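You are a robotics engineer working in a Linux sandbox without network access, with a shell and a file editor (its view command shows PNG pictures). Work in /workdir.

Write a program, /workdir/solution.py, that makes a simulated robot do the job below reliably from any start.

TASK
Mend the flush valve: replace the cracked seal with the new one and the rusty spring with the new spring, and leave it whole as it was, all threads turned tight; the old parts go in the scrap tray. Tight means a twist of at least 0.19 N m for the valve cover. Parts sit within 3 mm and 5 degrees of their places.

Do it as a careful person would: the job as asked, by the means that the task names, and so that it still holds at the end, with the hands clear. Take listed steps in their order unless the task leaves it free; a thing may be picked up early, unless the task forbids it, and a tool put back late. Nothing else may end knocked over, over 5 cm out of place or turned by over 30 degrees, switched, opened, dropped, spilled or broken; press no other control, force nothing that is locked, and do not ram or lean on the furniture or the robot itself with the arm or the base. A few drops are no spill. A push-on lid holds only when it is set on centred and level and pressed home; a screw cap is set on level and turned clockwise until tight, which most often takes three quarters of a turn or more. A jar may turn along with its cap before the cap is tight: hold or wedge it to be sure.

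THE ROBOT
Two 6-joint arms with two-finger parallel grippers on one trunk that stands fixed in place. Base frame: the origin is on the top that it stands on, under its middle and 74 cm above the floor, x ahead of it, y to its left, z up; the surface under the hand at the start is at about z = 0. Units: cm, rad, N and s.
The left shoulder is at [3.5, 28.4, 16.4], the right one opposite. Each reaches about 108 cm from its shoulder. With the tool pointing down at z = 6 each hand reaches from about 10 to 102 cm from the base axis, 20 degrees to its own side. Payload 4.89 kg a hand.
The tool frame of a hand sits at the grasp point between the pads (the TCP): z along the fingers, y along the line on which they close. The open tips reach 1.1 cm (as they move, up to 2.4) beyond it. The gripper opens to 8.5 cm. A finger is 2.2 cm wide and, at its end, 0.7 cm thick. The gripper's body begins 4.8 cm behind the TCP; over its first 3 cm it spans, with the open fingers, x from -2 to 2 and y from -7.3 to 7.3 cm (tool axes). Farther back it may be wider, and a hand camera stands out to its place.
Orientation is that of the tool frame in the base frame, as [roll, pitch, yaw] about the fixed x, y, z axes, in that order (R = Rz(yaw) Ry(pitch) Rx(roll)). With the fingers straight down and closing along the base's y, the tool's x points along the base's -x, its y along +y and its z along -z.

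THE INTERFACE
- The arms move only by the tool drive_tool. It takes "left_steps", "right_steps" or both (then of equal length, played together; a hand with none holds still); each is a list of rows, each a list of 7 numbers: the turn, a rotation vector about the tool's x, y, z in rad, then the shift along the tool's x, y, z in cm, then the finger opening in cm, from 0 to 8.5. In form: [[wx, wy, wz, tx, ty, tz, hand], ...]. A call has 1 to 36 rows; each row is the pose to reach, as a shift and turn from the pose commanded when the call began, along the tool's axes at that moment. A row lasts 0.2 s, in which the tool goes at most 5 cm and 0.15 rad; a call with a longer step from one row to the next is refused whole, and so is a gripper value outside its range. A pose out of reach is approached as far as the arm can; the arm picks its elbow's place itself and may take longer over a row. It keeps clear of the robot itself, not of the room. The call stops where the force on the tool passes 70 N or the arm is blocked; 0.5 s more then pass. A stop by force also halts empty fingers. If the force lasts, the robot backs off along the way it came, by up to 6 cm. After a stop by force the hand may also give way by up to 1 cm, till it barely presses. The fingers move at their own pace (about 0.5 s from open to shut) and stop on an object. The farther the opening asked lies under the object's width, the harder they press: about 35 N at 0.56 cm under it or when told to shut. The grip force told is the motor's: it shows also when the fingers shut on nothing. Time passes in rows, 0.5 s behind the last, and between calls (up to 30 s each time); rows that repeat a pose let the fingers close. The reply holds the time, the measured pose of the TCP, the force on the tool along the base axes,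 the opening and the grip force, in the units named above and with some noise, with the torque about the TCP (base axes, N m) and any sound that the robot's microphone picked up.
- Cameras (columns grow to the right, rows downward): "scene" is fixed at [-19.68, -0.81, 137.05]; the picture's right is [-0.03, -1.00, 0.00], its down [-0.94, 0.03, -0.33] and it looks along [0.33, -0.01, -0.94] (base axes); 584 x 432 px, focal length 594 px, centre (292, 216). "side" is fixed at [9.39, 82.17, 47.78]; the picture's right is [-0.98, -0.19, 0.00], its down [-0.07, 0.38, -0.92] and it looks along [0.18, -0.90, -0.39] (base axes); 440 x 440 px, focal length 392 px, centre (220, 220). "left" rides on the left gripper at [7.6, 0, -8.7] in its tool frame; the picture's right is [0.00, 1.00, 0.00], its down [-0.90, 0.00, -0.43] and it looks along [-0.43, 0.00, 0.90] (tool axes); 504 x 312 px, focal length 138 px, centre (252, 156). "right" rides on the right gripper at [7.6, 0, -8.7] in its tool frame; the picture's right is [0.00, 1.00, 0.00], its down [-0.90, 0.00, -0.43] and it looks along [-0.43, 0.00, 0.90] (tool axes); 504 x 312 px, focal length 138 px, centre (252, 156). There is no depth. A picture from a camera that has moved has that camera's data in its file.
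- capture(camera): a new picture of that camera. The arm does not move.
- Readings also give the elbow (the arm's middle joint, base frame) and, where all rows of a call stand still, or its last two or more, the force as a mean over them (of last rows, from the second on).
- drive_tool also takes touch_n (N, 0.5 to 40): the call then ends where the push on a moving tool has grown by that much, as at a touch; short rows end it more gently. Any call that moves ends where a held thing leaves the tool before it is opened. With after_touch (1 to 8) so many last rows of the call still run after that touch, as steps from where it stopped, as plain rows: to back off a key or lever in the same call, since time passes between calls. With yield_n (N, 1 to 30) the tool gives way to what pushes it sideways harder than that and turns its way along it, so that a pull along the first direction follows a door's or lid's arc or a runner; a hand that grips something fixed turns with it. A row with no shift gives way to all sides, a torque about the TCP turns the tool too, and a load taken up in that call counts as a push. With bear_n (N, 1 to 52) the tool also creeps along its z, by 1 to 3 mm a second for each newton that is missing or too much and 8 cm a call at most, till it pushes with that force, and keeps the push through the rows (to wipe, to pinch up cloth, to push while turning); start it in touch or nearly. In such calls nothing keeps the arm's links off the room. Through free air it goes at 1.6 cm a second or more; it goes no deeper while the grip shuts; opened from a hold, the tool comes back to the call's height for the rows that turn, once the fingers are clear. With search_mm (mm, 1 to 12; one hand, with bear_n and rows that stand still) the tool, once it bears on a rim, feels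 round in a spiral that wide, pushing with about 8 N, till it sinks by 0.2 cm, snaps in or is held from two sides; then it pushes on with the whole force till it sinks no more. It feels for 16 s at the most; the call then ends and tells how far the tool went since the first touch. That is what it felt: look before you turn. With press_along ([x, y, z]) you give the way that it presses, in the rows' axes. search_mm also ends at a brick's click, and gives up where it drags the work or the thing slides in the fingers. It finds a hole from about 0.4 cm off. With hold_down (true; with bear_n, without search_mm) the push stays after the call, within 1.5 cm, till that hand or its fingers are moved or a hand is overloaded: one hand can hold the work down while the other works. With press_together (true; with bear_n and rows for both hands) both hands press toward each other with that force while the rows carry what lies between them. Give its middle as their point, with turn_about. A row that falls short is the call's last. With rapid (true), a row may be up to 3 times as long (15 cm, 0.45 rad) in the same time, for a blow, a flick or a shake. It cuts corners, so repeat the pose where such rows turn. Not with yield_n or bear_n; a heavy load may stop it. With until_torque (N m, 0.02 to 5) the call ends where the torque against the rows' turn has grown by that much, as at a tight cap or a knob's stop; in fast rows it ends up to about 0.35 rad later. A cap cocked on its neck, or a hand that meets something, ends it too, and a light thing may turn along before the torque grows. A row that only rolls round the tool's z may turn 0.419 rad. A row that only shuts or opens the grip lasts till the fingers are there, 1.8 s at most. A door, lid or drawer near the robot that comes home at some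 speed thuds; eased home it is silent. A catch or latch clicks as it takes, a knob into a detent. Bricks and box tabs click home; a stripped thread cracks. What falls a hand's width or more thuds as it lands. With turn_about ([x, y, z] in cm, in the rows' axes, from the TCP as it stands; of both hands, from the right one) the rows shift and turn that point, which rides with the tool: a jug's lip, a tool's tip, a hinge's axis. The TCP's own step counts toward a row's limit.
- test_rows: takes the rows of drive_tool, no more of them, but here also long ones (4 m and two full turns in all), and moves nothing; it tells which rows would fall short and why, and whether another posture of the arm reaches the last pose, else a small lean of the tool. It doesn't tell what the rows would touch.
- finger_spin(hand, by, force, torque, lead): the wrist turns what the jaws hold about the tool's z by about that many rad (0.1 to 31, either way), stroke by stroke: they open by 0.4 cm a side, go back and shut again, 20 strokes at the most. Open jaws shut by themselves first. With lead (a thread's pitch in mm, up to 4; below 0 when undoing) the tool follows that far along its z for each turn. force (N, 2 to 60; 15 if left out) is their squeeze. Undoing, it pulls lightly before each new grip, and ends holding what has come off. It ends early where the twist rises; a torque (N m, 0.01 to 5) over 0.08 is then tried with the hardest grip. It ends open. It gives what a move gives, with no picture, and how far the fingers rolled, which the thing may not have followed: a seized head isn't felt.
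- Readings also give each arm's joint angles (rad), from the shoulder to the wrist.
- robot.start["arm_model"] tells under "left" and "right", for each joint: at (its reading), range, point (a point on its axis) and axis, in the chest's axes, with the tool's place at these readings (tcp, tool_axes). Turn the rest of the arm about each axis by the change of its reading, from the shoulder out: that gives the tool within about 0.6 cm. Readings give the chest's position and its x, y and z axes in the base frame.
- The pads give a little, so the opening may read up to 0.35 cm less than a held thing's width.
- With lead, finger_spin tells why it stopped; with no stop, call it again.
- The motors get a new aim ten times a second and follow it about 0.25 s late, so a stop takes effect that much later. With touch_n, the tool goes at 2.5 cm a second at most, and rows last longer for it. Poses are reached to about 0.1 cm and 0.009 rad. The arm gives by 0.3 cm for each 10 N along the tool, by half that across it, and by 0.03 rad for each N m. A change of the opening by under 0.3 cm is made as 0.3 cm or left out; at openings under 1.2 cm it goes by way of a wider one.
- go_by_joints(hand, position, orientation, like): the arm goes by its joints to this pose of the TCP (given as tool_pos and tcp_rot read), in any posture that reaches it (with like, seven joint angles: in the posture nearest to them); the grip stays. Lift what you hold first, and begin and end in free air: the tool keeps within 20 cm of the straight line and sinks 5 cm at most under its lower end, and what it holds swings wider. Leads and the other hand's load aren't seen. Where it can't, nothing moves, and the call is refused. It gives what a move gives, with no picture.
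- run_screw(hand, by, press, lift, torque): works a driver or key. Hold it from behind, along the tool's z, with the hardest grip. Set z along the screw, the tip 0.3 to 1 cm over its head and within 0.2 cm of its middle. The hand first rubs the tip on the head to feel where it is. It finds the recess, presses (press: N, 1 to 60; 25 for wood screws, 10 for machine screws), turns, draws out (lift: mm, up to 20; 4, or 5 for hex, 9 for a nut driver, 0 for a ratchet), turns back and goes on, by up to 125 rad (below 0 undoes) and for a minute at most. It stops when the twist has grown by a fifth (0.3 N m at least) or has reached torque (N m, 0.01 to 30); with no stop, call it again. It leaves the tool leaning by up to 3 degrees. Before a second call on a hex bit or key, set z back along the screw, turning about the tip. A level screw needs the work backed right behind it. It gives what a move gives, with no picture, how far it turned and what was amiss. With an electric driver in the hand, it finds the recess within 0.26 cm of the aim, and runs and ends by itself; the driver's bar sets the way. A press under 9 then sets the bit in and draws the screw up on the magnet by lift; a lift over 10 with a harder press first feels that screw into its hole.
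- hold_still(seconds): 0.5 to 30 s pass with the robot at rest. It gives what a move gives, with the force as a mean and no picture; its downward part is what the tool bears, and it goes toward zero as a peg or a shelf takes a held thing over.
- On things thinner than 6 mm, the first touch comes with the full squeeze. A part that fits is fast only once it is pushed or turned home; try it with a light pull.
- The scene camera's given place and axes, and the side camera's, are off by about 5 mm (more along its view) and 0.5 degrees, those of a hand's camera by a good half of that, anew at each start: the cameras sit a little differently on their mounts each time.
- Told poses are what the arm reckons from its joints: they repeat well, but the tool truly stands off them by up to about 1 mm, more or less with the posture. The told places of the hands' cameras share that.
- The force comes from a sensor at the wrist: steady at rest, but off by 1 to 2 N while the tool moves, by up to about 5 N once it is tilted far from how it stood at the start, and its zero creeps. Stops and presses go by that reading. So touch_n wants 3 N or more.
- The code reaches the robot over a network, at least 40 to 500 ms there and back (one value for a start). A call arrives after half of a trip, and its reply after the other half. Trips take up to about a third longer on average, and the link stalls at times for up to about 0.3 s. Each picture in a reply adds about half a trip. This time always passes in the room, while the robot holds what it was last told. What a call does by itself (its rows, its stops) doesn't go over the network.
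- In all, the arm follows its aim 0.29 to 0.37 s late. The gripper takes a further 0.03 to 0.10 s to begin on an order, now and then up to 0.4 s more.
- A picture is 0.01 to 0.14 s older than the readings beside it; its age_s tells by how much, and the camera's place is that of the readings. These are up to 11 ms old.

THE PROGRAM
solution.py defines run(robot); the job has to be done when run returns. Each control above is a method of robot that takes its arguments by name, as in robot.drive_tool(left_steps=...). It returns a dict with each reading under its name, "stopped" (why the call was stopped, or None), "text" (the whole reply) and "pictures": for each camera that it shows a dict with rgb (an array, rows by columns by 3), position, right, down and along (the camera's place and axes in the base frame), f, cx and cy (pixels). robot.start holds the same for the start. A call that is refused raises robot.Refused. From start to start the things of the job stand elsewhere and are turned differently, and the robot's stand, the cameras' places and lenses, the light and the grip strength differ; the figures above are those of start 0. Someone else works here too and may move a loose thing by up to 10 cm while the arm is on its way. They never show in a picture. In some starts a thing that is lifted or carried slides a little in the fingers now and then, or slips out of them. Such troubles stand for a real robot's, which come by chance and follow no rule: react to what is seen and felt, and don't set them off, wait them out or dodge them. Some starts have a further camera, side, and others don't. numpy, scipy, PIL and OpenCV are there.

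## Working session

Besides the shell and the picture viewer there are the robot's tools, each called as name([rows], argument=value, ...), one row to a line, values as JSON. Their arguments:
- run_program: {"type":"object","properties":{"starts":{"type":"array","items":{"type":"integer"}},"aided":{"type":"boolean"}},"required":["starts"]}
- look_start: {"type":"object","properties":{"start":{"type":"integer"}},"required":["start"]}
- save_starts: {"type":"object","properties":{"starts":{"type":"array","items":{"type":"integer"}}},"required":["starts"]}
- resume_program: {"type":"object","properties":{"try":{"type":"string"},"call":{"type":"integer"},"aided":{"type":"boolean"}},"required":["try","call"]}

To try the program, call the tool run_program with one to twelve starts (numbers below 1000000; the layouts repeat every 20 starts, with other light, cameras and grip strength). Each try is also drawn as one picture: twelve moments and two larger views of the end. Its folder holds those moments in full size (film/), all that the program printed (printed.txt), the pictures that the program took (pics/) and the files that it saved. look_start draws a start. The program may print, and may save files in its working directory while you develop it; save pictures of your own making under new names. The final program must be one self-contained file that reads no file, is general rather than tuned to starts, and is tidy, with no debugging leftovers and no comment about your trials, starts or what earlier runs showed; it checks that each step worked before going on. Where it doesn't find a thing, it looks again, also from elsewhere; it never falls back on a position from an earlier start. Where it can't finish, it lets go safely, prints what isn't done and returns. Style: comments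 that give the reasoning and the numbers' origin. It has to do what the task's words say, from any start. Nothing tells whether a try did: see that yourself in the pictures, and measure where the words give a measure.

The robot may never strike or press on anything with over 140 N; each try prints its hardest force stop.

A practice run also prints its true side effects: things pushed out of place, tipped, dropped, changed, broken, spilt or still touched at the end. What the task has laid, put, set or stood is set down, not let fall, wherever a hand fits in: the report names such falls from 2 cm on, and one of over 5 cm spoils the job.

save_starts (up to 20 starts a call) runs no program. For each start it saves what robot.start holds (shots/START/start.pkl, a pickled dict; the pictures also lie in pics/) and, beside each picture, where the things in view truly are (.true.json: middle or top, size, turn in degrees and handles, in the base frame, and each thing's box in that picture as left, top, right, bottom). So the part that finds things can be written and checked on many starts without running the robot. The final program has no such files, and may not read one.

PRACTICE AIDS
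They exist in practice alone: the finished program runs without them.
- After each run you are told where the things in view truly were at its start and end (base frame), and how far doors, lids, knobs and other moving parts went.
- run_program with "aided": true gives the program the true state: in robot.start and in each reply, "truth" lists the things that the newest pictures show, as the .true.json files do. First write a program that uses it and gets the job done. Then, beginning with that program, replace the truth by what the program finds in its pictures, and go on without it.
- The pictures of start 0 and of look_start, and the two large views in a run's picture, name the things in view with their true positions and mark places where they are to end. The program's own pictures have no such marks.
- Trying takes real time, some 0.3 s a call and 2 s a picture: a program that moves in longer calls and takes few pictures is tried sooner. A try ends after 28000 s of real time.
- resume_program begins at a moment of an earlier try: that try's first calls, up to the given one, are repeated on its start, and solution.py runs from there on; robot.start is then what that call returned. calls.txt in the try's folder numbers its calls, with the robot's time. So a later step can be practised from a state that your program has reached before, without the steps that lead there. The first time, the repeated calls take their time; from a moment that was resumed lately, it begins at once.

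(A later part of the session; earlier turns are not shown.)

```bash
cd /workdir && head -c 29000 src/d_job.py
```

```text
# ------------------------------------------------------------------------------------ the job

class Bench:
    """What stands where, and how an arm gets about without touching it."""

    def __init__(self, robot, parts):
        self.robot, self.parts = robot, parts
        self.valve = self.tray = self.leaflet = None    # each (middle, yaw)
        self.pipe_sides = (-1, 1)
        self.ground = plane([30, 0, 0], 60, 1.0)
        self.bare = np.zeros(self.ground.shape[:2], bool)

    def fixed_views(self):
        """New pictures from the cameras that don't ride on a hand."""
        views = []
        for name in ("scene", "side"):
            if name in self.robot.start["pictures"]:
                try:
                    views.append(View(self.robot.capture(camera=name)["pictures"][name]))
                except Setback:
                    pass
        return views

    def valve_solids(self, stack=True):
        middle, yaw = self.valve
        solids = [Solid(middle, PLATE[2] + 0.25, size=PLATE, yaw=yaw), Solid(middle, 8.5, 2.9)]
        # The inlet pipe stands 8 cm out of the body, across the plate.
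        solids += [Solid(middle + side * 4 * heading(yaw + np.pi / 2), 7.3, size=(3.2, 8), yaw=yaw, bottom=3.6)
                   for side in self.pipe_sides]
        return solids + [Solid(middle, 15.7, 2.9), Solid(middle, 18.9, 1.7)] * stack

    def tray_solids(self):
        """The tray's four walls."""
        middle, yaw = self.tray
        return [Solid(middle + (TRAY[k % 2] / 2 - 0.2) * heading(yaw + k * np.pi / 2), TRAY[2],
                      size=(0.4, TRAY[1 - k % 2]), yaw=yaw + k * np.pi / 2) for k in range(4)]

    def solids(self, but=None, valve=True):
        """Everything on the bench, leaving out one part or the valve where the hand is meant to meet it."""
        # The foot, bracket and pole of the robot's head, and the feet of its arms.
        solids = [Solid([0, 0], 8, 4.7), Solid([-0.5, 0], 11.5, size=(15, 5), bottom=8), Solid([0, 0], 30, 1.5)]
        solids += [Solid(model["point"][0], 22, 7.0) for model in self.robot.start["arm_model"].values()]
        if self.valve and valve:
            solids += self.valve_solids()
        if self.tray:
            solids += self.tray_solids()
        if self.leaflet:
            # Its slope as a flight of steps; the prop reaches 5 cm further back.
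            (middle, yaw), (width, depth, height) = self.leaflet, LEAFLET
            for share in np.arange(8) / 8:
                front, back = (share - 0.5) * depth, depth / 2 + 5
                solids.append(Solid(middle + (front + back) / 2 * heading(yaw), (share + 1 / 8) * height, 1.0,
                                    size=(back - front, width), yaw=yaw))
        return solids + [part.solid() for part in self.parts
                         if part is not but and part.where in ("bench", "tray") and part.sure]

    def floor(self, place):
        """The height of what a part rests on at that place."""
        for (middle, yaw), size, height in ((self.valve, PLATE, PLATE[2]), (self.tray, TRAY, TRAY_FLOOR)):
            if Solid(middle, 0, size=size, yaw=yaw).level_distance(place) < 0:
                return height
        return 0.0

    def screens(self, but):
        """The solids that can hide a part or be taken for it. It may lie on the low plate, so not that."""
        return [solid for solid in self.solids(but) if solid.top > PLATE[2] + 0.3 or solid.radius > 0]

    def sightings(self, views, part, near, reach):
        """Places where the part seems to be, likeliest first. Bare mat there in another view speaks against one."""
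        screens, found = self.screens(part), []
        for view in views:
            for doubt, place, _ in find_blobs(view, part, near, reach, screens):
                patch = plane(at_height(place, part.height / 2), 2.5, 0.25)     # the cameras differ by up to 2 cm
                doubt += sum(other.shows(patch, screens).all() and mat(other.tones(patch)).mean() > 0.98
                             for other in views)
                if doubt < 2 and apart(place, near) < reach:
                    found.append((doubt, place))
        return [place for _, place in sorted(found, key=lambda item: item[0])]

    def review(self, view):
        """Note the bare ground that the view shows, and follow up parts that someone has moved."""
        self.bare |= mat(view.tones(self.ground)) & view.shows(self.ground)
        for part in self.parts:
            if part.where != "bench" or part.place is None:
                continue
            top = plane(part.place + part.height * UP, part.width / 2 + 0.5, 0.2)
            if (apart(part.place, view.eye) < 1.2 * (view.eye[2] - part.height)
                    and view.shows(top, self.screens(part)).all() and mat(view.tones(top)).mean() > 0.95):
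                part.sure = False
            if not part.sure:
                for place in self.sightings([view], part, part.place, 13)[:1]:
                    part.place, part.sure = place, True

    def parking_places(self, arm, part):
        """Bare spots for the part, best first: near the valve, with room for the hand all round."""
        room = cv2.distanceTransform(cv2.medianBlur(np.uint8(self.bare), 3), cv2.DIST_L2, 5)
        cost = apart(self.ground, self.valve[0]) + 2 * np.maximum(28 - apart(self.ground, arm.base), 0)
        cost += 2 * np.maximum(14 - self.ground[..., 0], 0) + 2 * np.maximum(apart(self.ground, arm.base) - 65, 0)
        for solid in self.solids(part):
            gap = solid.level_distance(self.ground)
            room = np.minimum(room, gap)
            cost += 3 * np.maximum(part.width / 2 + (9 if max(solid.top, part.height) > 5 else 6) - gap, 0)
        cost[room < part.width / 2 + 3.5] = np.inf
        places = []
        while len(places) < 6 and np.isfinite(cost.min()):
            places.append(self.ground.reshape(-1, 3)[cost.argmin()])
            cost[apart(self.ground, places[-1]) < 6] = np.inf
        return places

    def route(self, arm, goal):
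        """Poses that lead up, across and down to the goal, 2 cm clear of all things; None if there are none."""
        start, solids = arm.pose, self.solids()
        turn = wrap(goal[3] - start[3])
        lowest = max(start[2], goal[2])
        # Nothing loose is taller than the cover, so going over that height misses what was moved unseen.
        if apart(start, goal) > 9:
            lowest = max(lowest, 10 + (np.linalg.norm(arm.hold) if arm.load else 2.5))
        for swing in (0, 14):       # a way that bends outward keeps off the robot's own feet
            for angle in (turn, turn - np.copysign(2 * np.pi, turn)):
                end = np.r_[goal[:3], start[3] + angle, goal[4]]
                for height in np.arange(lowest, max(lowest, 44) + 1, 4):
                    first, last = arm.raised(start, height), arm.raised(end, height)
                    bend = arm.raised((first + last) / 2 + [swing, 0, 0, 0, 0], height)
                    poses = np.array([first] + between(first, bend, 2, 0.15) + between(bend, last, 2, 0.15))
                    gaps = arm.clearance(poses, arm.opening, solids)
                    # It may begin or end closer to something, but not come closer on the way.
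                    ends = [gap for gap, pose in ((gaps[0], start), (gaps[-1], end)) if height < pose[2] + 1]
                    unbroken = np.abs(np.diff(arm.links(poses)[2])).max() < 1
                    if unbroken and gaps.min() >= max(min([2.0] + ends), -1) - 0.05:
                        return [first] + [bend] * (not np.allclose(bend, (first + last) / 2)) + [last, end]
        return None

    def approach(self, arm, choices, opening, solids):
        """Go to the first pose of the best choice (a list of poses for the work there); return it, or None.

        Best is the one with most room, up to 2.5 cm, and then the one with least turning of the wrist.
        """
        twist_now = arm.links(arm.pose[None])[2][0]
        ranked = []
        for poses in choices:
            dense = np.array(poses[:1] + [p for a, b in zip(poses, poses[1:]) for p in between(a, b, 2.5, 0.3)])
            over = np.array([poses[0] + rise * RISE for rise in np.arange(0, max(22 - poses[0][2], 1), 4)])
            gap = arm.clearance(np.vstack([dense, over]), opening, solids).min()
            twist, spare = arm.links(dense)[2:]
            if gap > 0.15 and spare.min() > 1.5:
                ranked.append((min(gap, 2.5) - 0.3 * abs(twist[0] - twist_now)
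                               - max(np.abs(twist).max() - 2.0, 0), poses))
        for _, poses in sorted(ranked, key=lambda item: -item[0])[:24]:
            way = self.route(arm, poses[0])
            if way:
                poses = [pose + (way[-1][3] - poses[0][3]) * ROLL for pose in poses]
                # The work is tried 0.5 cm to each side as well, since the last look may shift it.
                sways = [poses[-1] + [*(0.5 * side), 0, 0] for side in heading(np.arange(4) * np.pi / 2)]
                if arm.reaches(way + poses[1:] + sways):
                    arm.move(*way, opening=None if arm.load else opening)
                    return poses
        return None

    def go(self, arm, choices, opening, solids):
        """The same where there is nothing else to try."""
        poses = self.approach(arm, choices, opening, solids)
        if poses is None:
            raise NoWay(f"the {arm.side} arm finds no clear way")
        return poses


class Job:
    def __init__(self, robot):
        self.robot = robot
        self.button = Part("push button", 3.4, 2.3, 16.5, grey, lean=0.0)
        self.cover = Part("valve cover", 5.5, 8.3, 7.3, grey, lean=0.0)
        self.retainer = Part("spring retainer", 2.55, 1.0, 14.0, blue)
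        self.old_spring = Part("rusty spring", 1.85, 2.0, 12.0, rust, bore=1.3)
        self.strainer = Part("strainer", 3.05, 1.1, 10.9, white)
        self.piston = Part("piston", 3.55, 1.4, 9.5, brass)
        self.old_seal = Part("cracked seal", 3.8, 1.0, 8.5, grey)
        self.new_seal = Part("new seal", 3.8, 1.0, 8.5, red, where="bench")
        self.new_spring = Part("new spring", 1.85, 2.0, 12.0, grey, where="bench", bore=1.3)
        self.steps = [(self.button, "bench"), (self.cover, "bench"), (self.retainer, "bench"),
                      (self.old_spring, "tray"), (self.strainer, "bench"), (self.piston, "bench"),
                      (self.old_seal, "tray")]
        self.steps += [(part, "stem") for part in (self.new_seal, self.piston, self.strainer, self.new_spring,
                                                   self.retainer, self.cover, self.button)]
        self.done = 0
        self.undone = 0.0       # how far the cover has risen on its thread
        self.bench = Bench(robot, list(dict.fromkeys(part for part, _ in self.steps)))
        self.arm, self.idle = Arm(robot, "right"), Arm(robot, "left")

    # Finding things

    def rest(self, arm):
        """Send the arm up and ahead of its own shoulder, out of the other's way."""
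        place = arm.base + np.array([44, 13.4, 34]) * arm.mirror
        self.bench.go(arm, [[np.r_[place, np.pi, 0]]], WIDE, self.bench.solids())

    def change_arms(self):
        self.rest(self.arm)
        self.arm, self.idle = self.idle, self.arm

    def look_down(self, point, height, lean=0.0):
        """A picture from plumb over the point, at that height or, where there is no room, higher."""
        for rise, lean in ((0, lean), (8, LEAN), (12, 0.0)):
            choices = [[pose_for(at_height(point, height + rise), EYE, bearing, lean)] for bearing in BEARINGS]
            if self.bench.approach(self.arm, choices, WIDE, self.bench.solids()):
                return self.arm.look()
        raise NoWay(f"the {self.arm.side} arm can't look where it should")

    def sweep(self):
        """Pictures from high over one part of the bench after another."""
        for point in ((25, 0), (28, -20), (28, 20), (45, 0), (40, -38), (40, 38), (12, -14), (12, 14)):
            try:
                yield self.look_down(point, 42)
            except NoWay:
                continue

    def survey(self):
        """Find valve, tray, leaflet and new parts, and choose the arm."""
        bench, pictures = self.bench, self.robot.start["pictures"]
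        views = [View(pictures["scene"])] + [arm.view(pictures[arm.side]) for arm in (self.arm, self.idle)]
        bench.leaflet = find_leaflet(views)
        bench.valve = find_rectangle(views, navy, PLATE, [30, 0, PLATE[2]], 55)
        bench.tray = find_rectangle(views, orange, TRAY, [30, 0, TRAY[2] / 2], 55)
        # The free ground is on the side away from the tray, so the arm of that side does the work.
        if bench.valve and bench.tray and bench.tray[0][1] < bench.valve[0][1]:
            self.arm, self.idle = self.idle, self.arm
        self.rest(self.idle)
        sweep = self.sweep()
        while not (bench.valve and bench.tray):
            view = next(sweep, None)
            if view is None:
                raise GiveUp("the valve or the scrap tray is nowhere to be seen")
            bench.valve = bench.valve or find_rectangle([view], navy, PLATE, [30, 0, PLATE[2]], 55)
            bench.tray = bench.tray or find_rectangle([view], orange, TRAY, [30, 0, TRAY[2] / 2], 55)
        close = self.gauge()
        bench.leaflet = find_leaflet(views + close)
        middle, yaw = bench.valve
        ends = {side: plane(at_height(middle + side * 6.5 * heading(yaw + np.pi / 2), 5.5), 0.6, 0.3) for side in (-1, 1)}
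        bench.pipe_sides = [min(ends, key=lambda side: sum(
            (mat(view.tones(ends[side])) & view.shows(ends[side])).mean() for view in views[:1] + close))]
        for part in (self.new_seal, self.new_spring):
            for place in bench.sightings(views[:1] + close, part, middle, 42)[:1]:
                part.place, part.sure = place, True
        for view in views + close:
            bench.bare |= mat(view.tones(bench.ground)) & view.shows(bench.ground)

    def roll_room(self):
        """How far the upright hand can roll from here, clockwise (below 0) and anticlockwise."""
        arm, solids = self.arm, self.bench.solids(valve=False)
        limits = []
        for sense in (-1, 1):
            angles = sense * np.arange(0, 6, 0.1)
            poses = arm.pose + angles[:, None] * ROLL
            clear = (arm.clearance(poses, WIDE, solids) > 1) & (arm.links(poses)[3] > 1)
            angles = angles[np.logical_and.accumulate(clear)]
            limits.append(next((a for a in angles[::-4] if arm.reaches([arm.pose + a * ROLL])), 0.0))
        return limits

    def gauge(self):
        """Measure the valve's axis for this arm. Seen from all round it, the camera's own error cancels."""
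        arm, bench = self.arm, self.bench
        over = at_height(bench.valve[0], 23.5)      # the open tips pass 3.5 cm over the button
        bench.go(arm, [[np.r_[over, bearing, 0]] for bearing in BEARINGS], WIDE, bench.solids())
        low, high = self.roll_room()
        span = min(high - low, 1.5 * np.pi)
        views = []
        for angle in [(low + high + span) / 2] + [-span / 3] * 3:
            arm.roll(angle)
            views.append(arm.look())
        plate = find_rectangle(views, navy, PLATE, at_height(over, PLATE[2]), 14)
        if plate is None:
            raise Setback("the valve isn't where it seemed to be")
        arm.bolts = []
        for view in views:
            yaw = arm.learn(view, *plate)
        if len(arm.bolts) < 6:
            arm.stems = None
            raise Setback("too few of the valve's bolts can be seen")
        bench.valve = arm.stems[0], yaw
        for view in views:
            view.axes, view.eye = corrected(*view.told, arm.mount)
        return views

    def leads(self, part):
        """Places to look for the part: where it was, then what ever wider looks suggest."""
        bench = self.bench
        if part.sure:
            yield part.place
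        part.sure = False
        if part.place is not None:
            last = part.place
            try:
                yield from bench.sightings([self.look_down(last, 34)], part, last, 24)[:2]
            except NoWay:
                pass
        yield from bench.sightings(bench.fixed_views(), part, bench.valve[0], 55)[:3]
        for view in self.sweep():
            yield from bench.sightings([view] + bench.fixed_views()[:1], part, view.eye, 40)[:2]

    def locate(self, part):
        """Find the part, looking from so high that the hand is clear of it however it lies."""
        tried, beyond_reach = [], None
        for place in self.leads(part):
            if any(apart(place, other) < 2 for other in tried):
                continue
            tried.append(place)
            for _ in range(3):
                try:
                    view = self.look_down(place, 25, part.lean)
                except NoWay as no_way:
                    beyond_reach = no_way
                    break
                self.bench.review(view)
                blobs = find_blobs(view, part, place, 14, self.bench.screens(part))
                if not blobs:
                    break
                offset, place = apart(blobs[0][1], place), blobs[0][1]
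                if offset < 1.5:
                    part.place, part.sure = at_height(place, self.bench.floor(place)), True
                    self.examine(part, view)
                    return
            part.sure = False
        raise beyond_reach or Setback(f"the {part.name} is nowhere to be seen")

    def examine(self, part, view):
        """Measure the part in a picture from plumb above, where an upright one shows true circles."""
        blobs = find_blobs(view, part, part.place, 8, self.bench.screens(part))
        if not blobs or apart(blobs[0][1], part.place) > 1.5:
            raise Setback(f"the {part.name} isn't where it was")
        place = at_height(blobs[0][1], part.place[2])
        top, clear = find_circle(view, place + part.height * UP, part.radii, 0.7)
        print(f"  sees the {part.name} at {np.round(top[:2], 2)}, doubt {blobs[0][0]:.2f} clear {clear:.2f}")
        part.place = top - part.height * UP if part.lying is None else place

    # Taking parts

    def go_over_stem(self, part):
        """Bring the hand over the stem, turned so that it can go down to the part's seat."""
        arm, solids = self.arm, self.bench.solids(valve=False)
        hold, high = (arm.hold, OVER_STEM) if arm.load else (part.hold(part.lean), OVER_STEM + 1.2 * (not part.lean))
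        choices = [[pose_for(arm.stem(part, z, bearing), hold, bearing, part.lean) for z in (high, min(part.seat, 8.5))]
                   for bearing in BEARINGS]
        known = [poses for poses in choices if part.lean and arm.tips_at(poses[0][3])]
        if not self.bench.approach(arm, known, part.opening, solids):
            self.bench.go(arm, choices, part.opening, solids)

    def grip_on_stem(self, part):
        """Take hold of the topmost part on its seat."""
        arm = self.arm
        self.go_over_stem(part)
        view = arm.look()
        arm.learn(view, *self.bench.valve)
        self.bench.review(view)
        if part in (self.retainer, self.strainer, self.piston):     # on these the dark tip stands out
            tip, clear = find_circle(view, at_height(arm.stems[1], STEM_TOP), [0.3, 0.35, 0.4], 0.35)
            print(f"  tip {np.round(tip[:2], 2)} bolts {np.round(arm.stems[1][:2], 2)} clear {clear:.2f}")
            if clear > 0.4:
                arm.tips_at(arm.pose[3]).append(tip)
        seat = arm.stem(part, part.seat + min(self.undone, THREAD) * (part is self.cover))
        if arm.move(pose_for(seat, part.hold(part.lean), arm.pose[3], part.lean), step=BRISK, touch_n=6):
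            raise Setback(f"the hand met something on its way down to the {part.name}")
        arm.grip(part, seat)

    def take_off(self, part):
        """Lift the topmost part off the stem."""
        arm = self.arm
        self.grip_on_stem(part)
        if part is self.cover:
            self.unscrew()
        if part is self.button:
            arm.plumb((1.2, 0.3))       # a push fit: the arm's give makes this up to 40 N
        if arm.plumb((OVER_STEM - arm.load_place()[2], BRISK), touch_n=15):
            raise Setback(f"the {part.name} sticks on the stem")

    def regrip_cover(self, angle):
        """Let go of the cover, roll the hand by that angle, and grip it again at the proper height."""
        arm, cover = self.arm, self.cover
        place = arm.stem(cover, cover.seat + np.clip(self.undone, 0, THREAD))
        arm.release("stem")
        arm.roll(angle, place[2] + cover.hold(0.0)[2] - arm.pose[2])
        arm.grip(cover, place)

    def unscrew(self):
        """Undo the cover stroke by stroke, rising with its thread, till a light pull lifts it."""
        arm = self.arm
        back, ahead = self.roll_room()
        stroke = ahead - back
        for _ in range(12):
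            if self.undone > THREAD:
                level = arm.pose[2]
                if not arm.plumb((0.8, 0.2), touch_n=8):        # its weight is 2.4 N
                    return
                arm.plumb((level - arm.pose[2], BRISK))
            self.regrip_cover(back)
            arm.roll(stroke, np.clip(THREAD - self.undone, 0, PITCH * stroke / (2 * np.pi)))
            self.undone += PITCH * stroke / (2 * np.pi)
            back = -stroke
        raise Setback("the valve cover doesn't come off")

    @staticmethod
    def gripping(part, bearing, lean):
        """Poses for a last look at the part, for the fingertips 1.5 cm over its top, and for the grip.

        The hand comes in along its fingers, the way that takes least room.
        """
        low = pose_for(part.place, part.hold(lean), bearing, lean)
        entry = low.copy()
        entry[:3] -= tool_axes(low)[:, 2] * (min(part.profile[1], 3.7) + 1.5) / np.cos(lean)
        return [entry if lean else pose_for(part.place + (part.profile[1] + 15) * UP, EYE, bearing, 0.0), entry, low]

    def pick_up(self, part):
        """Take the part from where it was found; with its own lean if there is room. Returns the lean."""
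        arm, bench = self.arm, self.bench
        bearings = BEARINGS if part.lying is None else (part.lying, part.lying + np.pi)
        for lean in dict.fromkeys([part.lean * part.upright, 0.0, LEAN / 2, LEAN, TIP_FROM]):
            choices = [self.gripping(part, bearing, lean) for bearing in bearings]
            if bench.approach(arm, choices, part.opening, bench.solids(part)):
                break
        else:
            raise NoWay(f"the {arm.side} hand has no room to grip the {part.name}")
        self.examine(part, arm.look())
        _, entry, low = self.gripping(part, arm.pose[3], lean)
        arm.move(entry, entry, step=2.5)
        if arm.move(low, step=0.4, touch_n=4):
            raise Setback(f"the hand met something on its way down to the {part.name}")
        arm.grip(part, part.place)
        arm.move(entry, step=1.5)
        return lean

    def fetch(self, part):
        """End with the part upright in the hand, held as the stem needs it. Out of a corner it is moved first."""
        for _ in range(8):
            self.locate(part)
            lean = self.pick_up(part)
            if part.upright and lean == part.lean and part.place[2] < PLATE[2]:
                return
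            self.park(then_tip=not part.upright)
        raise Setback(f"the {part.name} can't be stood upright")

    # Putting parts down

    def lower_onto(self, floor):
        """Lower the held part till it rests, and check that it does so at about the floor's height."""
        arm, part = self.arm, self.arm.load
        if not arm.plumb((floor + 0.8 - arm.load_place()[2], BRISK), (-1.4, GENTLE), touch_n=3.5):
            raise Setback(f"the {part.name} found nothing to rest on")
        print(f"  rests at {arm.load_place()[2] - floor:.2f}")
        # It may have slid down in the fingers, but not by more than they held of it.
        if arm.load_place()[2] > floor + min(0.8 * part.profile[1], 2):
            raise Setback(f"something is in the way under the {part.name}")

    def park(self, then_tip=False):
        """Set the held part on a bare spot of the bench, if asked with room to tip it over there."""
        arm, part = self.arm, self.arm.load
        for place in self.bench.parking_places(arm, part):
            choices = [[pose_for(place + z * UP, arm.hold, bearing, arm.pose[4]) for z in (3, 0)] for bearing in BEARINGS]
            if then_tip:
                choices = [poses + self.tipping(part, place, poses[0][3]) for poses in choices]
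            if self.bench.approach(arm, choices, part.opening, self.bench.solids()):
                self.lower_onto(0)
                arm.release("bench")
                part.place[2], part.lying = 0, None if part.lying is None else arm.pose[3]
                if then_tip:
                    self.tip_over(part)
                return
        raise NoWay(f"there is no room for the {part.name}")

    @staticmethod
    def tipping(part, place, bearing):
        """Poses that give the part a quarter turn: over it, gripping it, lifted, turned, and set down.

        It is held as deep as lets the pads' one corner clear the bench before, and the other after.
        """
        (length, height), tip = part.profile, tip_reach(part.width)
        down, ahead = (-tool_axes([0, 0, 0, 0, lean])[2] for lean in (TIP_FROM, TIP_TO))
        middle = (down * (down @ [-PAD, 0, tip] - min(height / 2 - 0.2, 1.4))
                  + ahead * (ahead @ [PAD, 0, tip] - min(length / 2 - 0.1, 1.4)))
        high = np.hypot(length, height) / 2 + 1.2
        stages = [(height + 2, TIP_FROM), (height / 2, TIP_FROM), (high, TIP_FROM), (high, TIP_TO), (length / 2, TIP_TO)]
        return [pose_for(place + z * UP, middle, bearing, lean) for z, lean in stages]

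    def tip_over(self, part):
        """Give the part that was just set down a quarter turn about the line on which the fingers close."""
        arm = self.arm
        over, low, lifted, tipped, rested = self.tipping(part, part.place, arm.pose[3])
        arm.move(arm.pose + 2 * RISE, over)
        arm.move(low, step=0.35, touch_n=4)
        arm.grip(part, part.place)
        arm.move(lifted, tipped, step=1.5)
        arm.hold = (part.place - rested[:3]) @ tool_axes(rested)
        part.lying = rested[3] if part.lying is None else None
        self.lower_onto(0)
        arm.release("bench")
        part.place[2] = 0

    def find_tray(self):
        """Look at the tray again on the way to it, since it is loose and may have been moved."""
        arm, bench = self.arm, self.bench
        # From 10 cm short of it, so that the fingers don't hide it.
        choices = [[pose_for(at_height(bench.tray[0] - 10 * heading(bearing), 26), EYE, bearing, arm.pose[4])]
                   for bearing in BEARINGS]
        bench.go(arm, choices, arm.opening, bench.solids())
        view = arm.look()
        tray = find_rectangle([view], orange, TRAY, at_height(bench.tray[0], 0.8 * TRAY[2]), 24)
        tray = tray or find_rectangle([view] + bench.fixed_views(), orange, TRAY, [30, 0, TRAY[2] / 2], 55)
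        if tray is None:
            raise Setback("the scrap tray can't be seen")
        for part in bench.parts:
            if part.where == "tray":
                part.place = tray[0] + turned(part.place - bench.tray[0], wrap(2 * (tray[1] - bench.tray[1])) / 2)
        bench.tray = tray
        return view

    def scrap(self):
        """Set the held part down in the tray, where the fingers have most room to open."""
        arm, part = self.arm, self.arm.load
        self.find_tray()
        middle, yaw = self.bench.tray
        opening = arm.load_width + 1.0
        # The small spring goes toward one end, which leaves the rest to the seal.
        shifts = (-3.6, 3.6) if part is self.old_spring else (-3, -2, -1, 1, 2, 3)
        choices = [[pose_for(at_height(middle + shift * heading(yaw), z), arm.hold, yaw + bearing, arm.pose[4])
                    for z in (TRAY[2] + 1, TRAY_FLOOR)] for shift in shifts for bearing in BEARINGS]
        self.bench.go(arm, choices, opening, self.bench.solids())
        self.lower_onto(TRAY_FLOOR)
        arm.release("tray", opening)

    # Building up

    def thread_on(self, meets, rests):
        """Lead the held part over the stem's tip and down; its underside's heights then are given."""
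        arm, part = self.arm, self.arm.load
        slid = min(0.8 * part.height, 0.5 * (meets - rests))
        for attempt in range(5):
            # The bore has only 0.1 cm of play. Where it lands on the tip, the hand feels round for the way in.
            aim = arm.stem(part, meets + 0.6) + 0.2 * (attempt > 1) * heading(2.1 * attempt)
            touched = arm.move(pose_for(aim, arm.hold, arm.pose[3], part.lean), step=BRISK, touch_n=6)
            if touched or arm.plumb((-1.3, 0.15), touch_n=6)
```

```bash
cd /workdir && tail -c +28400 src/d_job.py; cat dev/wrap.py dev/x1.py dev/show.py dev/pic.py dev/replay.py dev/fake.py dev/tests.py dev/slides.py
```

```text
"""Lead the held part over the stem's tip and down; its underside's heights then are given."""
        arm, part = self.arm, self.arm.load
        slid = min(0.8 * part.height, 0.5 * (meets - rests))
        for attempt in range(5):
            # The bore has only 0.1 cm of play. Where it lands on the tip, the hand feels round for the way in.
            aim = arm.stem(part, meets + 0.6) + 0.2 * (attempt > 1) * heading(2.1 * attempt)
            touched = arm.move(pose_for(aim, arm.hold, arm.pose[3], part.lean), step=BRISK, touch_n=6)
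            if touched or arm.plumb((-1.3, 0.15), touch_n=6):
                if arm.load_place()[2] > rests + slid:
                    print("  feels")
                    arm.send([[0] * 6 + [arm.opening]] * 2, bear_n=7, search_mm=5, press_along=(-UP @ arm.axes).tolist())
            for _ in range(2):      # a first stop may come from rubbing on the stem
                depth = arm.load_place()[2] - rests
                if depth > 0.25:
                    touched = arm.plumb((min(0.6 - depth, 0), BRISK), (-min(depth, 0.6) - 0.6, GENTLE), touch_n=7)
            print(f"  on the stem at {arm.load_place()[2] - rests:.2f} {touched}")
            if arm.load_place()[2] < rests + slid:
                return
            if arm.plumb((max(meets + 0.6 - arm.load_place()[2], 0.6), BRISK), touch_n=15):
                break
        raise Setback(f"the {part.name} doesn't go down the stem")

    def fit_ring(self):
        """See how the held ring sits in the fingers, and lead it to its seat."""
        arm, part = self.arm, self.arm.load
        view = arm.look()
        arm.learn(view, *self.bench.valve)
        top = arm.load_place() + part.height * UP
        seen, clear = find_circle(view, top, part.radii, 0.7)
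        print(f"  in the hand {np.round(turned(seen - top, -arm.pose[3])[:2], 2)} clear {clear:.2f}")
        if clear > 0.3:
            arm.hold = arm.in_tool(seen - part.height * UP)
        self.thread_on(STEM_TOP, part.seat)
        arm.release("stem")

    def fit_cover(self):
        """Set the cover on its thread, run it down clockwise, and tighten it by the measured twist."""
        arm, cover = self.arm, self.cover
        arm.settle()
        self.thread_on(STEM_TOP - cover.height + 0.6, cover.seat + THREAD)     # its roof is 0.6 cm thick
        self.undone = THREAD
        ahead, back = self.roll_room()
        stroke = back - ahead
        for _ in range(12):
            self.regrip_cover(back)
            before = arm.links(arm.pose[None])[2][0]
            snug = arm.roll(-stroke, step=0.3, bear_n=4, until_torque=0.15)
            back = arm.links(arm.pose[None])[2][0] - before
            self.undone -= PITCH * back / (2 * np.pi)
            if snug:
                break
        print(f"  snug with {self.undone:.2f} to go")
        self.regrip_cover(back)
        arm.release("stem")
        idle = arm.read("torque")[2]
        arm.grip(cover, arm.stem(cover, cover.seat))
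        # The twist rises over the last half radian, to 0.4 N m where the cover bottoms.
        twists = [0.0]
        while len(twists) < 20 and twists[-1] < 0.42:
            arm.roll(-0.06)
            twists.append(arm.read("torque")[2] - idle)
        print(f"  twists {np.round(twists, 2)}")
        arm.release("stem")
        if max(twists) < TIGHT:
            raise Setback("the valve cover doesn't get tight")

    def fit_button(self):
        """Set the button on the stem's tip, press it home with the fingertips, and try it with a light pull."""
        arm, button = self.arm, self.button
        arm.settle()
        self.thread_on(STEM_TOP, button.seat + 0.1)
        holding = arm.pose
        holding[2] = button.seat + button.hold(0.0)[2]
        over = holding + (button.seat + button.height + tip_reach(0) + 0.6 - holding[2]) * RISE
        # A push fit takes up to 24 N, more than a weak grip would pass on.
        for push in (24, 32):
            arm.release("stem")
            arm.move(over, over, opening=0.0)
            arm.settle()
            arm.plumb((-2.2, 0.2), touch_n=push)
            print(f"  pressed at {arm.pose[2] - tip_reach(0):.2f}", arm.reply.get("heard"))
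            arm.move(over)
            arm.set_fingers(button.opening)
            arm.move(holding, step=BRISK, touch_n=6)
            arm.grip(button, arm.stem(button, button.seat))
            # Home, it holds 19 N; loose, it would come along with its own 0.5 N.
            if arm.plumb((0.5, 0.06), touch_n=4):
                arm.release("stem")
                return
            arm.plumb((-0.7, GENTLE), touch_n=4)
        raise Setback("the push button doesn't snap home")

    # The whole

    def transfer(self, part, goal):
        """Bring one part to the bench, the tray or the stem, trying again after each setback."""
        far = self.bench.tray[0] if goal == "tray" else part.place if goal == "stem" else None
        # Beyond 72 cm a leaning hand has few bearings left.
        if far is not None and apart(far, self.arm.base) > 72 > apart(far, self.idle.base):
            self.change_arms()
        for _ in range(8):
            try:
                if self.arm.stems is None:
                    self.gauge()
                if part.where == "stem":
                    self.take_off(part)
                elif goal == "stem":
                    self.fetch(part)
                else:
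                    self.locate(part)
                    if goal == "bench" or part.place[2] == TRAY_FLOOR:
                        part.where = goal
                        return
                    self.pick_up(part)
                if goal == "bench":
                    self.park()
                elif goal == "tray":
                    self.scrap()
                else:
                    self.go_over_stem(part)
                    {self.cover: self.fit_cover, self.button: self.fit_button}.get(part, self.fit_ring)()
                    self.arm.plumb((STEM_TOP + 5 - self.arm.pose[2], FAST))
                return
            except Setback as setback:
                print(f"Setback: {setback}.")
                self.recover(setback)
        raise GiveUp(f"the {part.name} can't be brought to the {goal}")

    def recover(self, setback):
        """Get to a state from which the step can be begun again: hand empty and clear."""
        arm = self.arm
        if isinstance(setback, Slipped):
            part, place = arm.load, arm.load_place()
            on_stem = apart(place, self.bench.valve[0]) < 0.6 and place[2] < STEM_TOP
            arm.release("stem" if on_stem else "bench")
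            part.place[2], part.sure, part.lying = 0, False, None
        if apart(arm.pose, self.bench.valve[0]) < 3:
            low = arm.load_place()[2] if arm.load else arm.pose[2] - 4
            arm.plumb((max(OVER_STEM - low, 0), BRISK), touch_n=20)
        else:
            arm.plumb((3, FAST))
        if arm.load:
            self.park()
        if isinstance(setback, NoWay):
            self.change_arms()

    def mend(self):
        self.survey()
        for part, goal in self.steps:
            self.transfer(part, goal)
            self.done += 1
            print(f"{self.arm.reply['time_s']:.0f} s: the {part.name} is {'in' if goal == 'tray' else 'on'} the {goal}.")
        self.rest(self.arm)


def run(robot):
    job = Job(robot)
    try:
        job.mend()
        print("The valve is mended.")
    except (GiveUp, Setback) as reason:
        print(f"Giving up: {reason}.")


# ---- development wrapper: logging and watchdog only
import time as _t, pickle as _pk, sys as _sys, signal as _sg, traceback as _tb, builtins as _bi
cv2.setNumThreads(1)
_LOG=[]; _T0=_t.time(); _LIMIT=2400; _sg.alarm(_LIMIT+200); _out=open('log.txt','w')
def print(*a): _bi.print(f'[{len(_LOG)}]',*a,file=_out,flush=True)
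class _Spy:
    def __init__(s,r): s.r=r; s.start=r.start; s.Refused=r.Refused
    def __getattr__(s,n):
        f=getattr(s.r,n)
        def call(**kw):
            if _t.time()-_T0>_LIMIT: raise RuntimeError('watchdog')
            t=_t.time(); o=f(**kw)
            st=[x.name for x in _tb.extract_stack()[:-1] if x.filename.endswith('solution.py') and x.name not in('run','mend','<genexpr>','send')]
            e={k:v for k,v in o.items() if k not in('text','pictures')}
            e['pictures']={c:dict(p,rgb=cv2.imencode('.png',p['rgb'])[1]) for c,p in o['pictures'].items()}
            _LOG.append(dict(n=n,kw=kw,o=e,st=st,t=t-_T0,dt=_t.time()-t))
            s.truth=o.pop('truth',None) or getattr(s,'__dict__').get('truth')
            return o
        return call
_run=run
def run(robot):
    try: _run(_Spy(robot))
    except BaseException: print(_tb.format_exc()); _bi.print('CRASH')
    finally:
        _pk.dump((robot.start,_LOG),open('log.pkl','wb')); _bi.print('real',round(_t.time()-_T0),'cpu',round(_t.process_time()),open('log.txt').read().splitlines()[-1:])

def _mend(self):
    T={t['name']:t for t in self.robot.start['truth']}; sx=T['new seal']['centre'][0]
    self.survey(); arm=self.arm
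    if sx>20:
        self.transfer(self.button,'bench')
        part=self.new_seal; self.pick_up(part); self.go_over_stem(part)
        view=arm.look(); arm.learn(view,*self.bench.valve)
        seen,clear=find_circle(view,arm.load_place()+part.height*UP,self.radii(part),0.7); arm.hold=arm.in_tool(seen-part.height*UP)
        for n,off in enumerate((0.12,0.22,0.35)):
            for m,mode in enumerate('ACB'):
                self.over_tip(part,off*heading(np.float64(n*2.1)))
                down=(-UP@arm.axes).tolist()
                if mode=='A': arm.plumb((-1.8,0.15),touch_n=12)
                if mode=='C': arm.plumb((-1.8,0.15),touch_n=10,yield_n=1.5)
                if mode=='B': arm.send([[0,0,0,0,0,0,0]]*2,bear_n=8,search_mm=5,press_along=down)
                print(off,mode,arm.load_place(),arm.pose)
                arm.settle(); arm.plumb((OVER_STEM-arm.load_place()[2],BRISK))
        self.park(); return
    b=self.button; self.take_off(b); self.over_tip(b)
    arm.plumb((-2.0,GENTLE),touch_n=4)
    for _ in range(14):
        arm.plumb((-0.15,0.15))
        if arm.read('wrist_force')[2]>26: break
    for _ in range(14):
        arm.plumb((0.15,0.15))
        if arm.reply.get('heard'): break
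    arm.plumb((OVER_STEM-arm.load_place()[2],BRISK)); self.park()
    c=self.cover; self.take_off(c)
    ahead,back=self.roll_room(); print(ahead,back); arm.roll(back); self.over_tip(c)
    arm.plumb((7.9+2.8-arm.load_place()[2],BRISK),(-3.3,0.2),touch_n=6)
    stroke=back-ahead
    for _ in range(8):
        tight=arm.roll(-stroke,bear_n=5,until_torque=0.15) if sx<9.95 else arm.roll(-stroke,-PITCH*stroke/6.28,until_torque=0.15)
        arm.settle(); arm.release('stem')
        arm.roll(wrap(0)+min(self.roll_room()[1],stroke)); arm.grip(c,c.hold)
        if tight: break
    for _ in range(25):
        arm.roll(-0.04)
        if arm.reply.get('heard') or abs(arm.read('torque')[2])>2.5: break
    arm.release('stem'); arm.plumb((12,FAST))
Job.mend=_mend
# show.py RUN from to thing : one line per call of a try's log
import pickle,sys,numpy as np
np.set_printoptions(precision=2,suppress=True,linewidth=250)
s,L=pickle.load(open(f'runs/{sys.argv[1]}/log.pkl','rb'))
a,b=int(sys.argv[2]),int(sys.argv[3]); names=sys.argv[4:]
f=lambda v,n=2:'('+' '.join(f'{x:.{n}f}' for x in v)+')'
for k,e in list(enumerate(L,1))[a-1:b]:
    o=e['o']
    if e['n']=='test_rows': continue
    T=' '.join(f"{t['name'][:9]}{f(t.get('centre',t.get('top')),1)}{t.get('yaw',0):.0f}" for t in o.get('truth',[]) if any(n in t['name'] for n in names))
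    if e['n']=='capture': print(k,'capture',e['kw']['camera'],'/'.join(e['st'][1:]),T); continue
    sd='left' if 'left_steps' in e['kw'] or e['kw'].get('hand')=='left' else 'right'
    kw={x:y for x,y in e['kw'].items() if 'steps' not in x}
    extra={x:y for x,y in o.items() if not x.startswith(('left_','right_','chest','stopped')) and x not in('stopped','time_s','truth','pictures') and 'allow' not in x}
    print(k,f"{o['time_s']:.0f}s",'/'.join(e['st'][-2:]),' '.join(f'{x}={y}' for x,y in kw.items() if x!='press_along'),f(o[sd+'_tool_pos']),f"y{o[sd+'_tcp_rot'][2]:.2f}",'F'+f(o[sd+'_wrist_force'],1),'T'+f(o[sd+'_torque']),'g',o[sd+'_finger_gap'],o[sd+'_gripper_force'],(o['stopped'] or '').replace('stopped in ','STOP ').replace(' (right hand)','').replace('the force on the tool changed by as much as was asked','touch').split('; the commanded')[0][:170],str(extra)[:150] if extra else '',T)
# pic.py cols scale crop(l,t,r,b|-|c) RUN:call ...  -> pics/m.png
import pickle,sys,os,numpy as np,cv2
if os.path.exists('pics/m.png'): os.remove('pics/m.png')
cols,sc,crop=int(sys.argv[1]),float(sys.argv[2]),sys.argv[3]
if crop=='c': crop='217,152,287,222'
C={}; ims=[]; run=None
for a in sys.argv[4:]:
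    if ':' in a: run,a=a.split(':')
    if run not in C: C[run]=pickle.load(open(f'runs/{run}/log.pkl','rb'))[1]
    im=cv2.imdecode(list(C[run][int(a)-1]['o']['pictures'].values())[0]['rgb'],1)[...,::-1]
    if crop!='-': l,t,r,b=map(int,crop.split(',')); im=im[t:b,l:r]
    im=cv2.resize(np.ascontiguousarray(im),None,fx=sc,fy=sc,interpolation=cv2.INTER_CUBIC)
    cv2.putText(im,f'{run[-7:]}:{a}',(2,10),0,0.35,(0,255,255)); ims.append(im)
h=max(i.shape[0] for i in ims); w=max(i.shape[1] for i in ims)
M=np.zeros((h*((len(ims)+cols-1)//cols),w*cols,3),np.uint8)
for k,i in enumerate(ims): M[k//cols*h:k//cols*h+i.shape[0],k%cols*w:k%cols*w+i.shape[1]]=i
cv2.imwrite('pics/m.png',M); print(M.shape)
# Replays a try's logged replies into the current source, to debug the perception and planning offline.
import pickle,glob,sys
exec(''.join(open(f).read() for f in sorted(glob.glob('src/*.py'))))
np.set_printoptions(precision=2,suppress=True,linewidth=200)
class End(Exception): pass
def load(d):
    s,L=pickle.load(open(f'runs/{d}/log.pkl','rb'))
    for e in L:
        for p in e['o']['pictures'].values(): p['rgb']=cv2.imdecode(p['rgb'],1)
    return s,L
class Replay:
    class Refused(Exception): pass
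    def __init__(s,d): s.start,s.L=load(d); s.k=0
    def __getattr__(s,n):
        def call(**kw):
            while n!='test_rows' and s.k<len(s.L) and s.L[s.k]['n']=='test_rows': s.k+=1
            if s.k>=len(s.L): raise End('log ends')
            if n=='test_rows' and s.L[s.k]['n']!=n: return dict(text='')
            e=s.L[s.k]; s.k+=1
            if e['n']!=n: raise End(f'diverged at {s.k}: {n} vs {e["n"]}')
            return dict(e['o'],text=' '.join(e['o']))
        return call
if __name__=='__main__':
    r=Replay(sys.argv[1])
    try: run(r)
    except End as e: print(e)
# A kinematic stand-in for the robot, to catch slips in the planning code without spending simulator time.
import pickle,json,time,sys,glob
exec(''.join(open(f).read() for f in sorted(glob.glob('src/*.py'))))
CUR=lambda:j.steps[min(j.done,13)][0]
class Fake:
    class Refused(Exception): pass
    def __init__(s,k):
        s.start=pickle.load(open(f'shots/{k}/start.pkl','rb')); s.o={a:b for a,b in s.start.items()}; s.n=0
    def drive_tool(s,**kw):
        side='left' if 'left_steps' in kw else 'right'; rows=np.array(kw[side+'_steps']); assert len(rows)<=36
        d=np.diff(np.vstack([np.zeros(7),rows]),axis=0); assert np.linalg.norm(d[:,3:6],axis=1).max()<=5
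        Rs=Rotation.from_rotvec(np.vstack([np.zeros(3),rows[:,:3]])); w=(Rs[:-1].inv()*Rs[1:]).as_rotvec()
        assert np.linalg.norm(w,axis=1).max()<=(0.419 if abs(w[:,:2]).max()<1e-6 else 0.15)
        R=Rotation.from_euler('xyz',s.o[side+'_tcp_rot']); o=dict(s.o)
        o[side+'_tool_pos']=s.o[side+'_tool_pos']+R.apply(rows[-1,3:6]); o[side+'_tcp_rot']=(R*Rs[-1]).as_euler('xyz')
        o[side+'_finger_gap']=rows[-1,6] or CUR().width; o['time_s']+=0.2*len(rows)+0.7; s.n+=1
        fn=[sys._getframe(i).f_code.co_name for i in range(1,6)]
        o['stopped']='touch' if ('lower_onto' in fn or (kw.get('touch_n')==4 and 'fit_button' in fn) or 'until_torque' in kw) else None
        o[side+'_torque']=[0,0,0.5*(rows[-1,6]==0)]; s.o=o; return o
    def test_rows(s,**kw): assert len(list(kw.values())[0])<=36; return dict(text='')
if __name__=='__main__':
  for k in map(int,sys.argv[1:]):
    T={t['name']:t for t in json.load(open(f'shots/{k}/pics/000_scene.true.json'))['things']}
    r=Fake(k); j=Job(r); b=j.bench; t0=time.time()
    V=[View(r.start['pictures']['scene'])]+[a.view(r.start['pictures'][a.side]) for a in(j.arm,j.idle)]
    b.leaflet=find_leaflet(V); b.valve=(at_height(T['valve cover']['centre'],0),np.pi/2); b.tray=(at_height(T['scrap']['top'],0),np.pi/2); b.pipe_sides=[-1 if k!=16 else 1]
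    for v in V: b.bare|=mat(v.tones(b.ground))&v.shows(b.ground)
    for p in(j.new_seal,j.new_spring): p.place=at_height(T[p.name]['centre'],0); p.sure=True
    for a in(j.arm,j.idle): a.stems=(b.valve[0],)*2
    if k==16: j.arm,j.idle=j.idle,j.arm
    Arm.look=lambda s:V[0]; Arm.learn=lambda *a:None; Bench.review=lambda *a:None
    Job.survey=lambda s:s.rest(s.idle); Job.locate=lambda s,p:s.look_down(p.place,25,p.lean) and None; Job.examine=lambda *a:None
    find_rectangle=lambda *a:b.tray; find_circle=lambda v,g,*a:(g,1)
    msgs=[]; _p=print; print=lambda *a:msgs.append(str(a[0]))
    parks=[]; rel=Arm.release
    def rr(s,w,*a):
        if w=='bench': parks.append(np.round(s.load_place()[:2]).astype(int).tolist())
        rel(s,w,*a)
    Arm.release=rr
    try: j.mend()
    except (GiveUp,Setback) as e: msgs.append('Setback GIVEUP '+str(e))
    Arm.release=rel; print=_p
    print(k,j.done,'t',round(r.o['time_s']),'calls',r.n,'cpu',round(time.time()-t0),parks,[m for m in msgs if 'Setback' in m])
import collections,glob,re,pickle,sys
for d in sys.argv[1:]:
    c=collections.defaultdict(list)
    s,L=pickle.load(open(d+'/log.pkl','rb'))
    for n,e in enumerate(L,1):
        for k,v in e['o'].items():
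            if 'short' in k or 'out of reach' in k:
                m=re.search(r'\(row (\d+): ([^;]*)',v)
                c[(e['n'][:4],'/'.join(x for x in e['st'][1:] if x not in('approach','go','reaches')),m.group(2)[:40])].append((n,int(m.group(1))))
    for k,v in c.items():
        if len(v)>5 or k[0]!='test': print(d[5:],len(v),k,v[:3])
import pickle,sys,numpy as np
from scipy.spatial.transform import Rotation
np.set_printoptions(precision=2,suppress=True,linewidth=250)
for d in sys.argv[1:]:
    s,L=pickle.load(open(f'{d}/log.pkl','rb')); last=None; n=0
    for k,e in enumerate(L,1):
        o=e['o']
        if e['n']!='drive_tool': continue
        sd='left' if 'left_steps' in e['kw'] else 'right'
        if e['kw'][sd+'_steps'][-1][6]>0: last=None; continue
        p=np.array(o[sd+'_tool_pos']); R=Rotation.from_euler('xyz',o[sd+'_tcp_rot']).as_matrix()
        T={t['name']:t for t in o.get('truth',[]) if 'centre' in t}
        if 'left the tool' in (o['stopped'] or ''): print(d,k,o['time_s'],'SLIP',last and last[0],o['stopped'][:20],p,o.get('heard'),last and last[0] in T and (T[last[0]]['centre'],T[last[0]]['size'])); last=None; continue
        if not T: continue
        if last is None:
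            nm=min(T,key=lambda m:np.linalg.norm(T[m]['centre']-p-R@[-1,0,2])); n+=1
        else: nm=last[0]
        if nm not in T: continue
        q=(T[nm]['centre']-p)@R
        if last is not None and np.linalg.norm(q-last[1])>0.2: print(d,k,o['time_s'],e['st'][-2:],nm,'tool',q-last[1],'world',R@(q-last[1]),T[nm]['size'])
        last=nm,q
    print(d,'grips',n)
```

```bash
cd /workdir && ls; ls runs | tail -30; ls runs/016* | head -30; du -sh runs; df -h . | tail -1
```

```text
dev
pics
runs
shots
solution.py
src
start0
011_start1
011_start16
011_start3
012_start0
012_start1
012_start16
012_start3
013_start0
013_start1
013_start16
013_start2
013_start3
013_start7
014_start0
014_start1
014_start2
014_start7
015_start0
016_start1
016_start10
016_start11
016_start12
016_start14
016_start15
016_start2
016_start4
016_start5
016_start6
016_start8
016_start9
runs/016_start1:
calls.txt
film
film.png
log.pkl
log.txt
pics
printed.txt
solution.py

runs/016_start10:
calls.txt
film
film.png
log.pkl
log.txt
pics
printed.txt
solution.py

runs/016_start11:
calls.txt
film
film.png
log.pkl
log.txt
pics
printed.txt
solution.py

603M	runs
/dev/vda        252G  2.0G   80G   3% /
```

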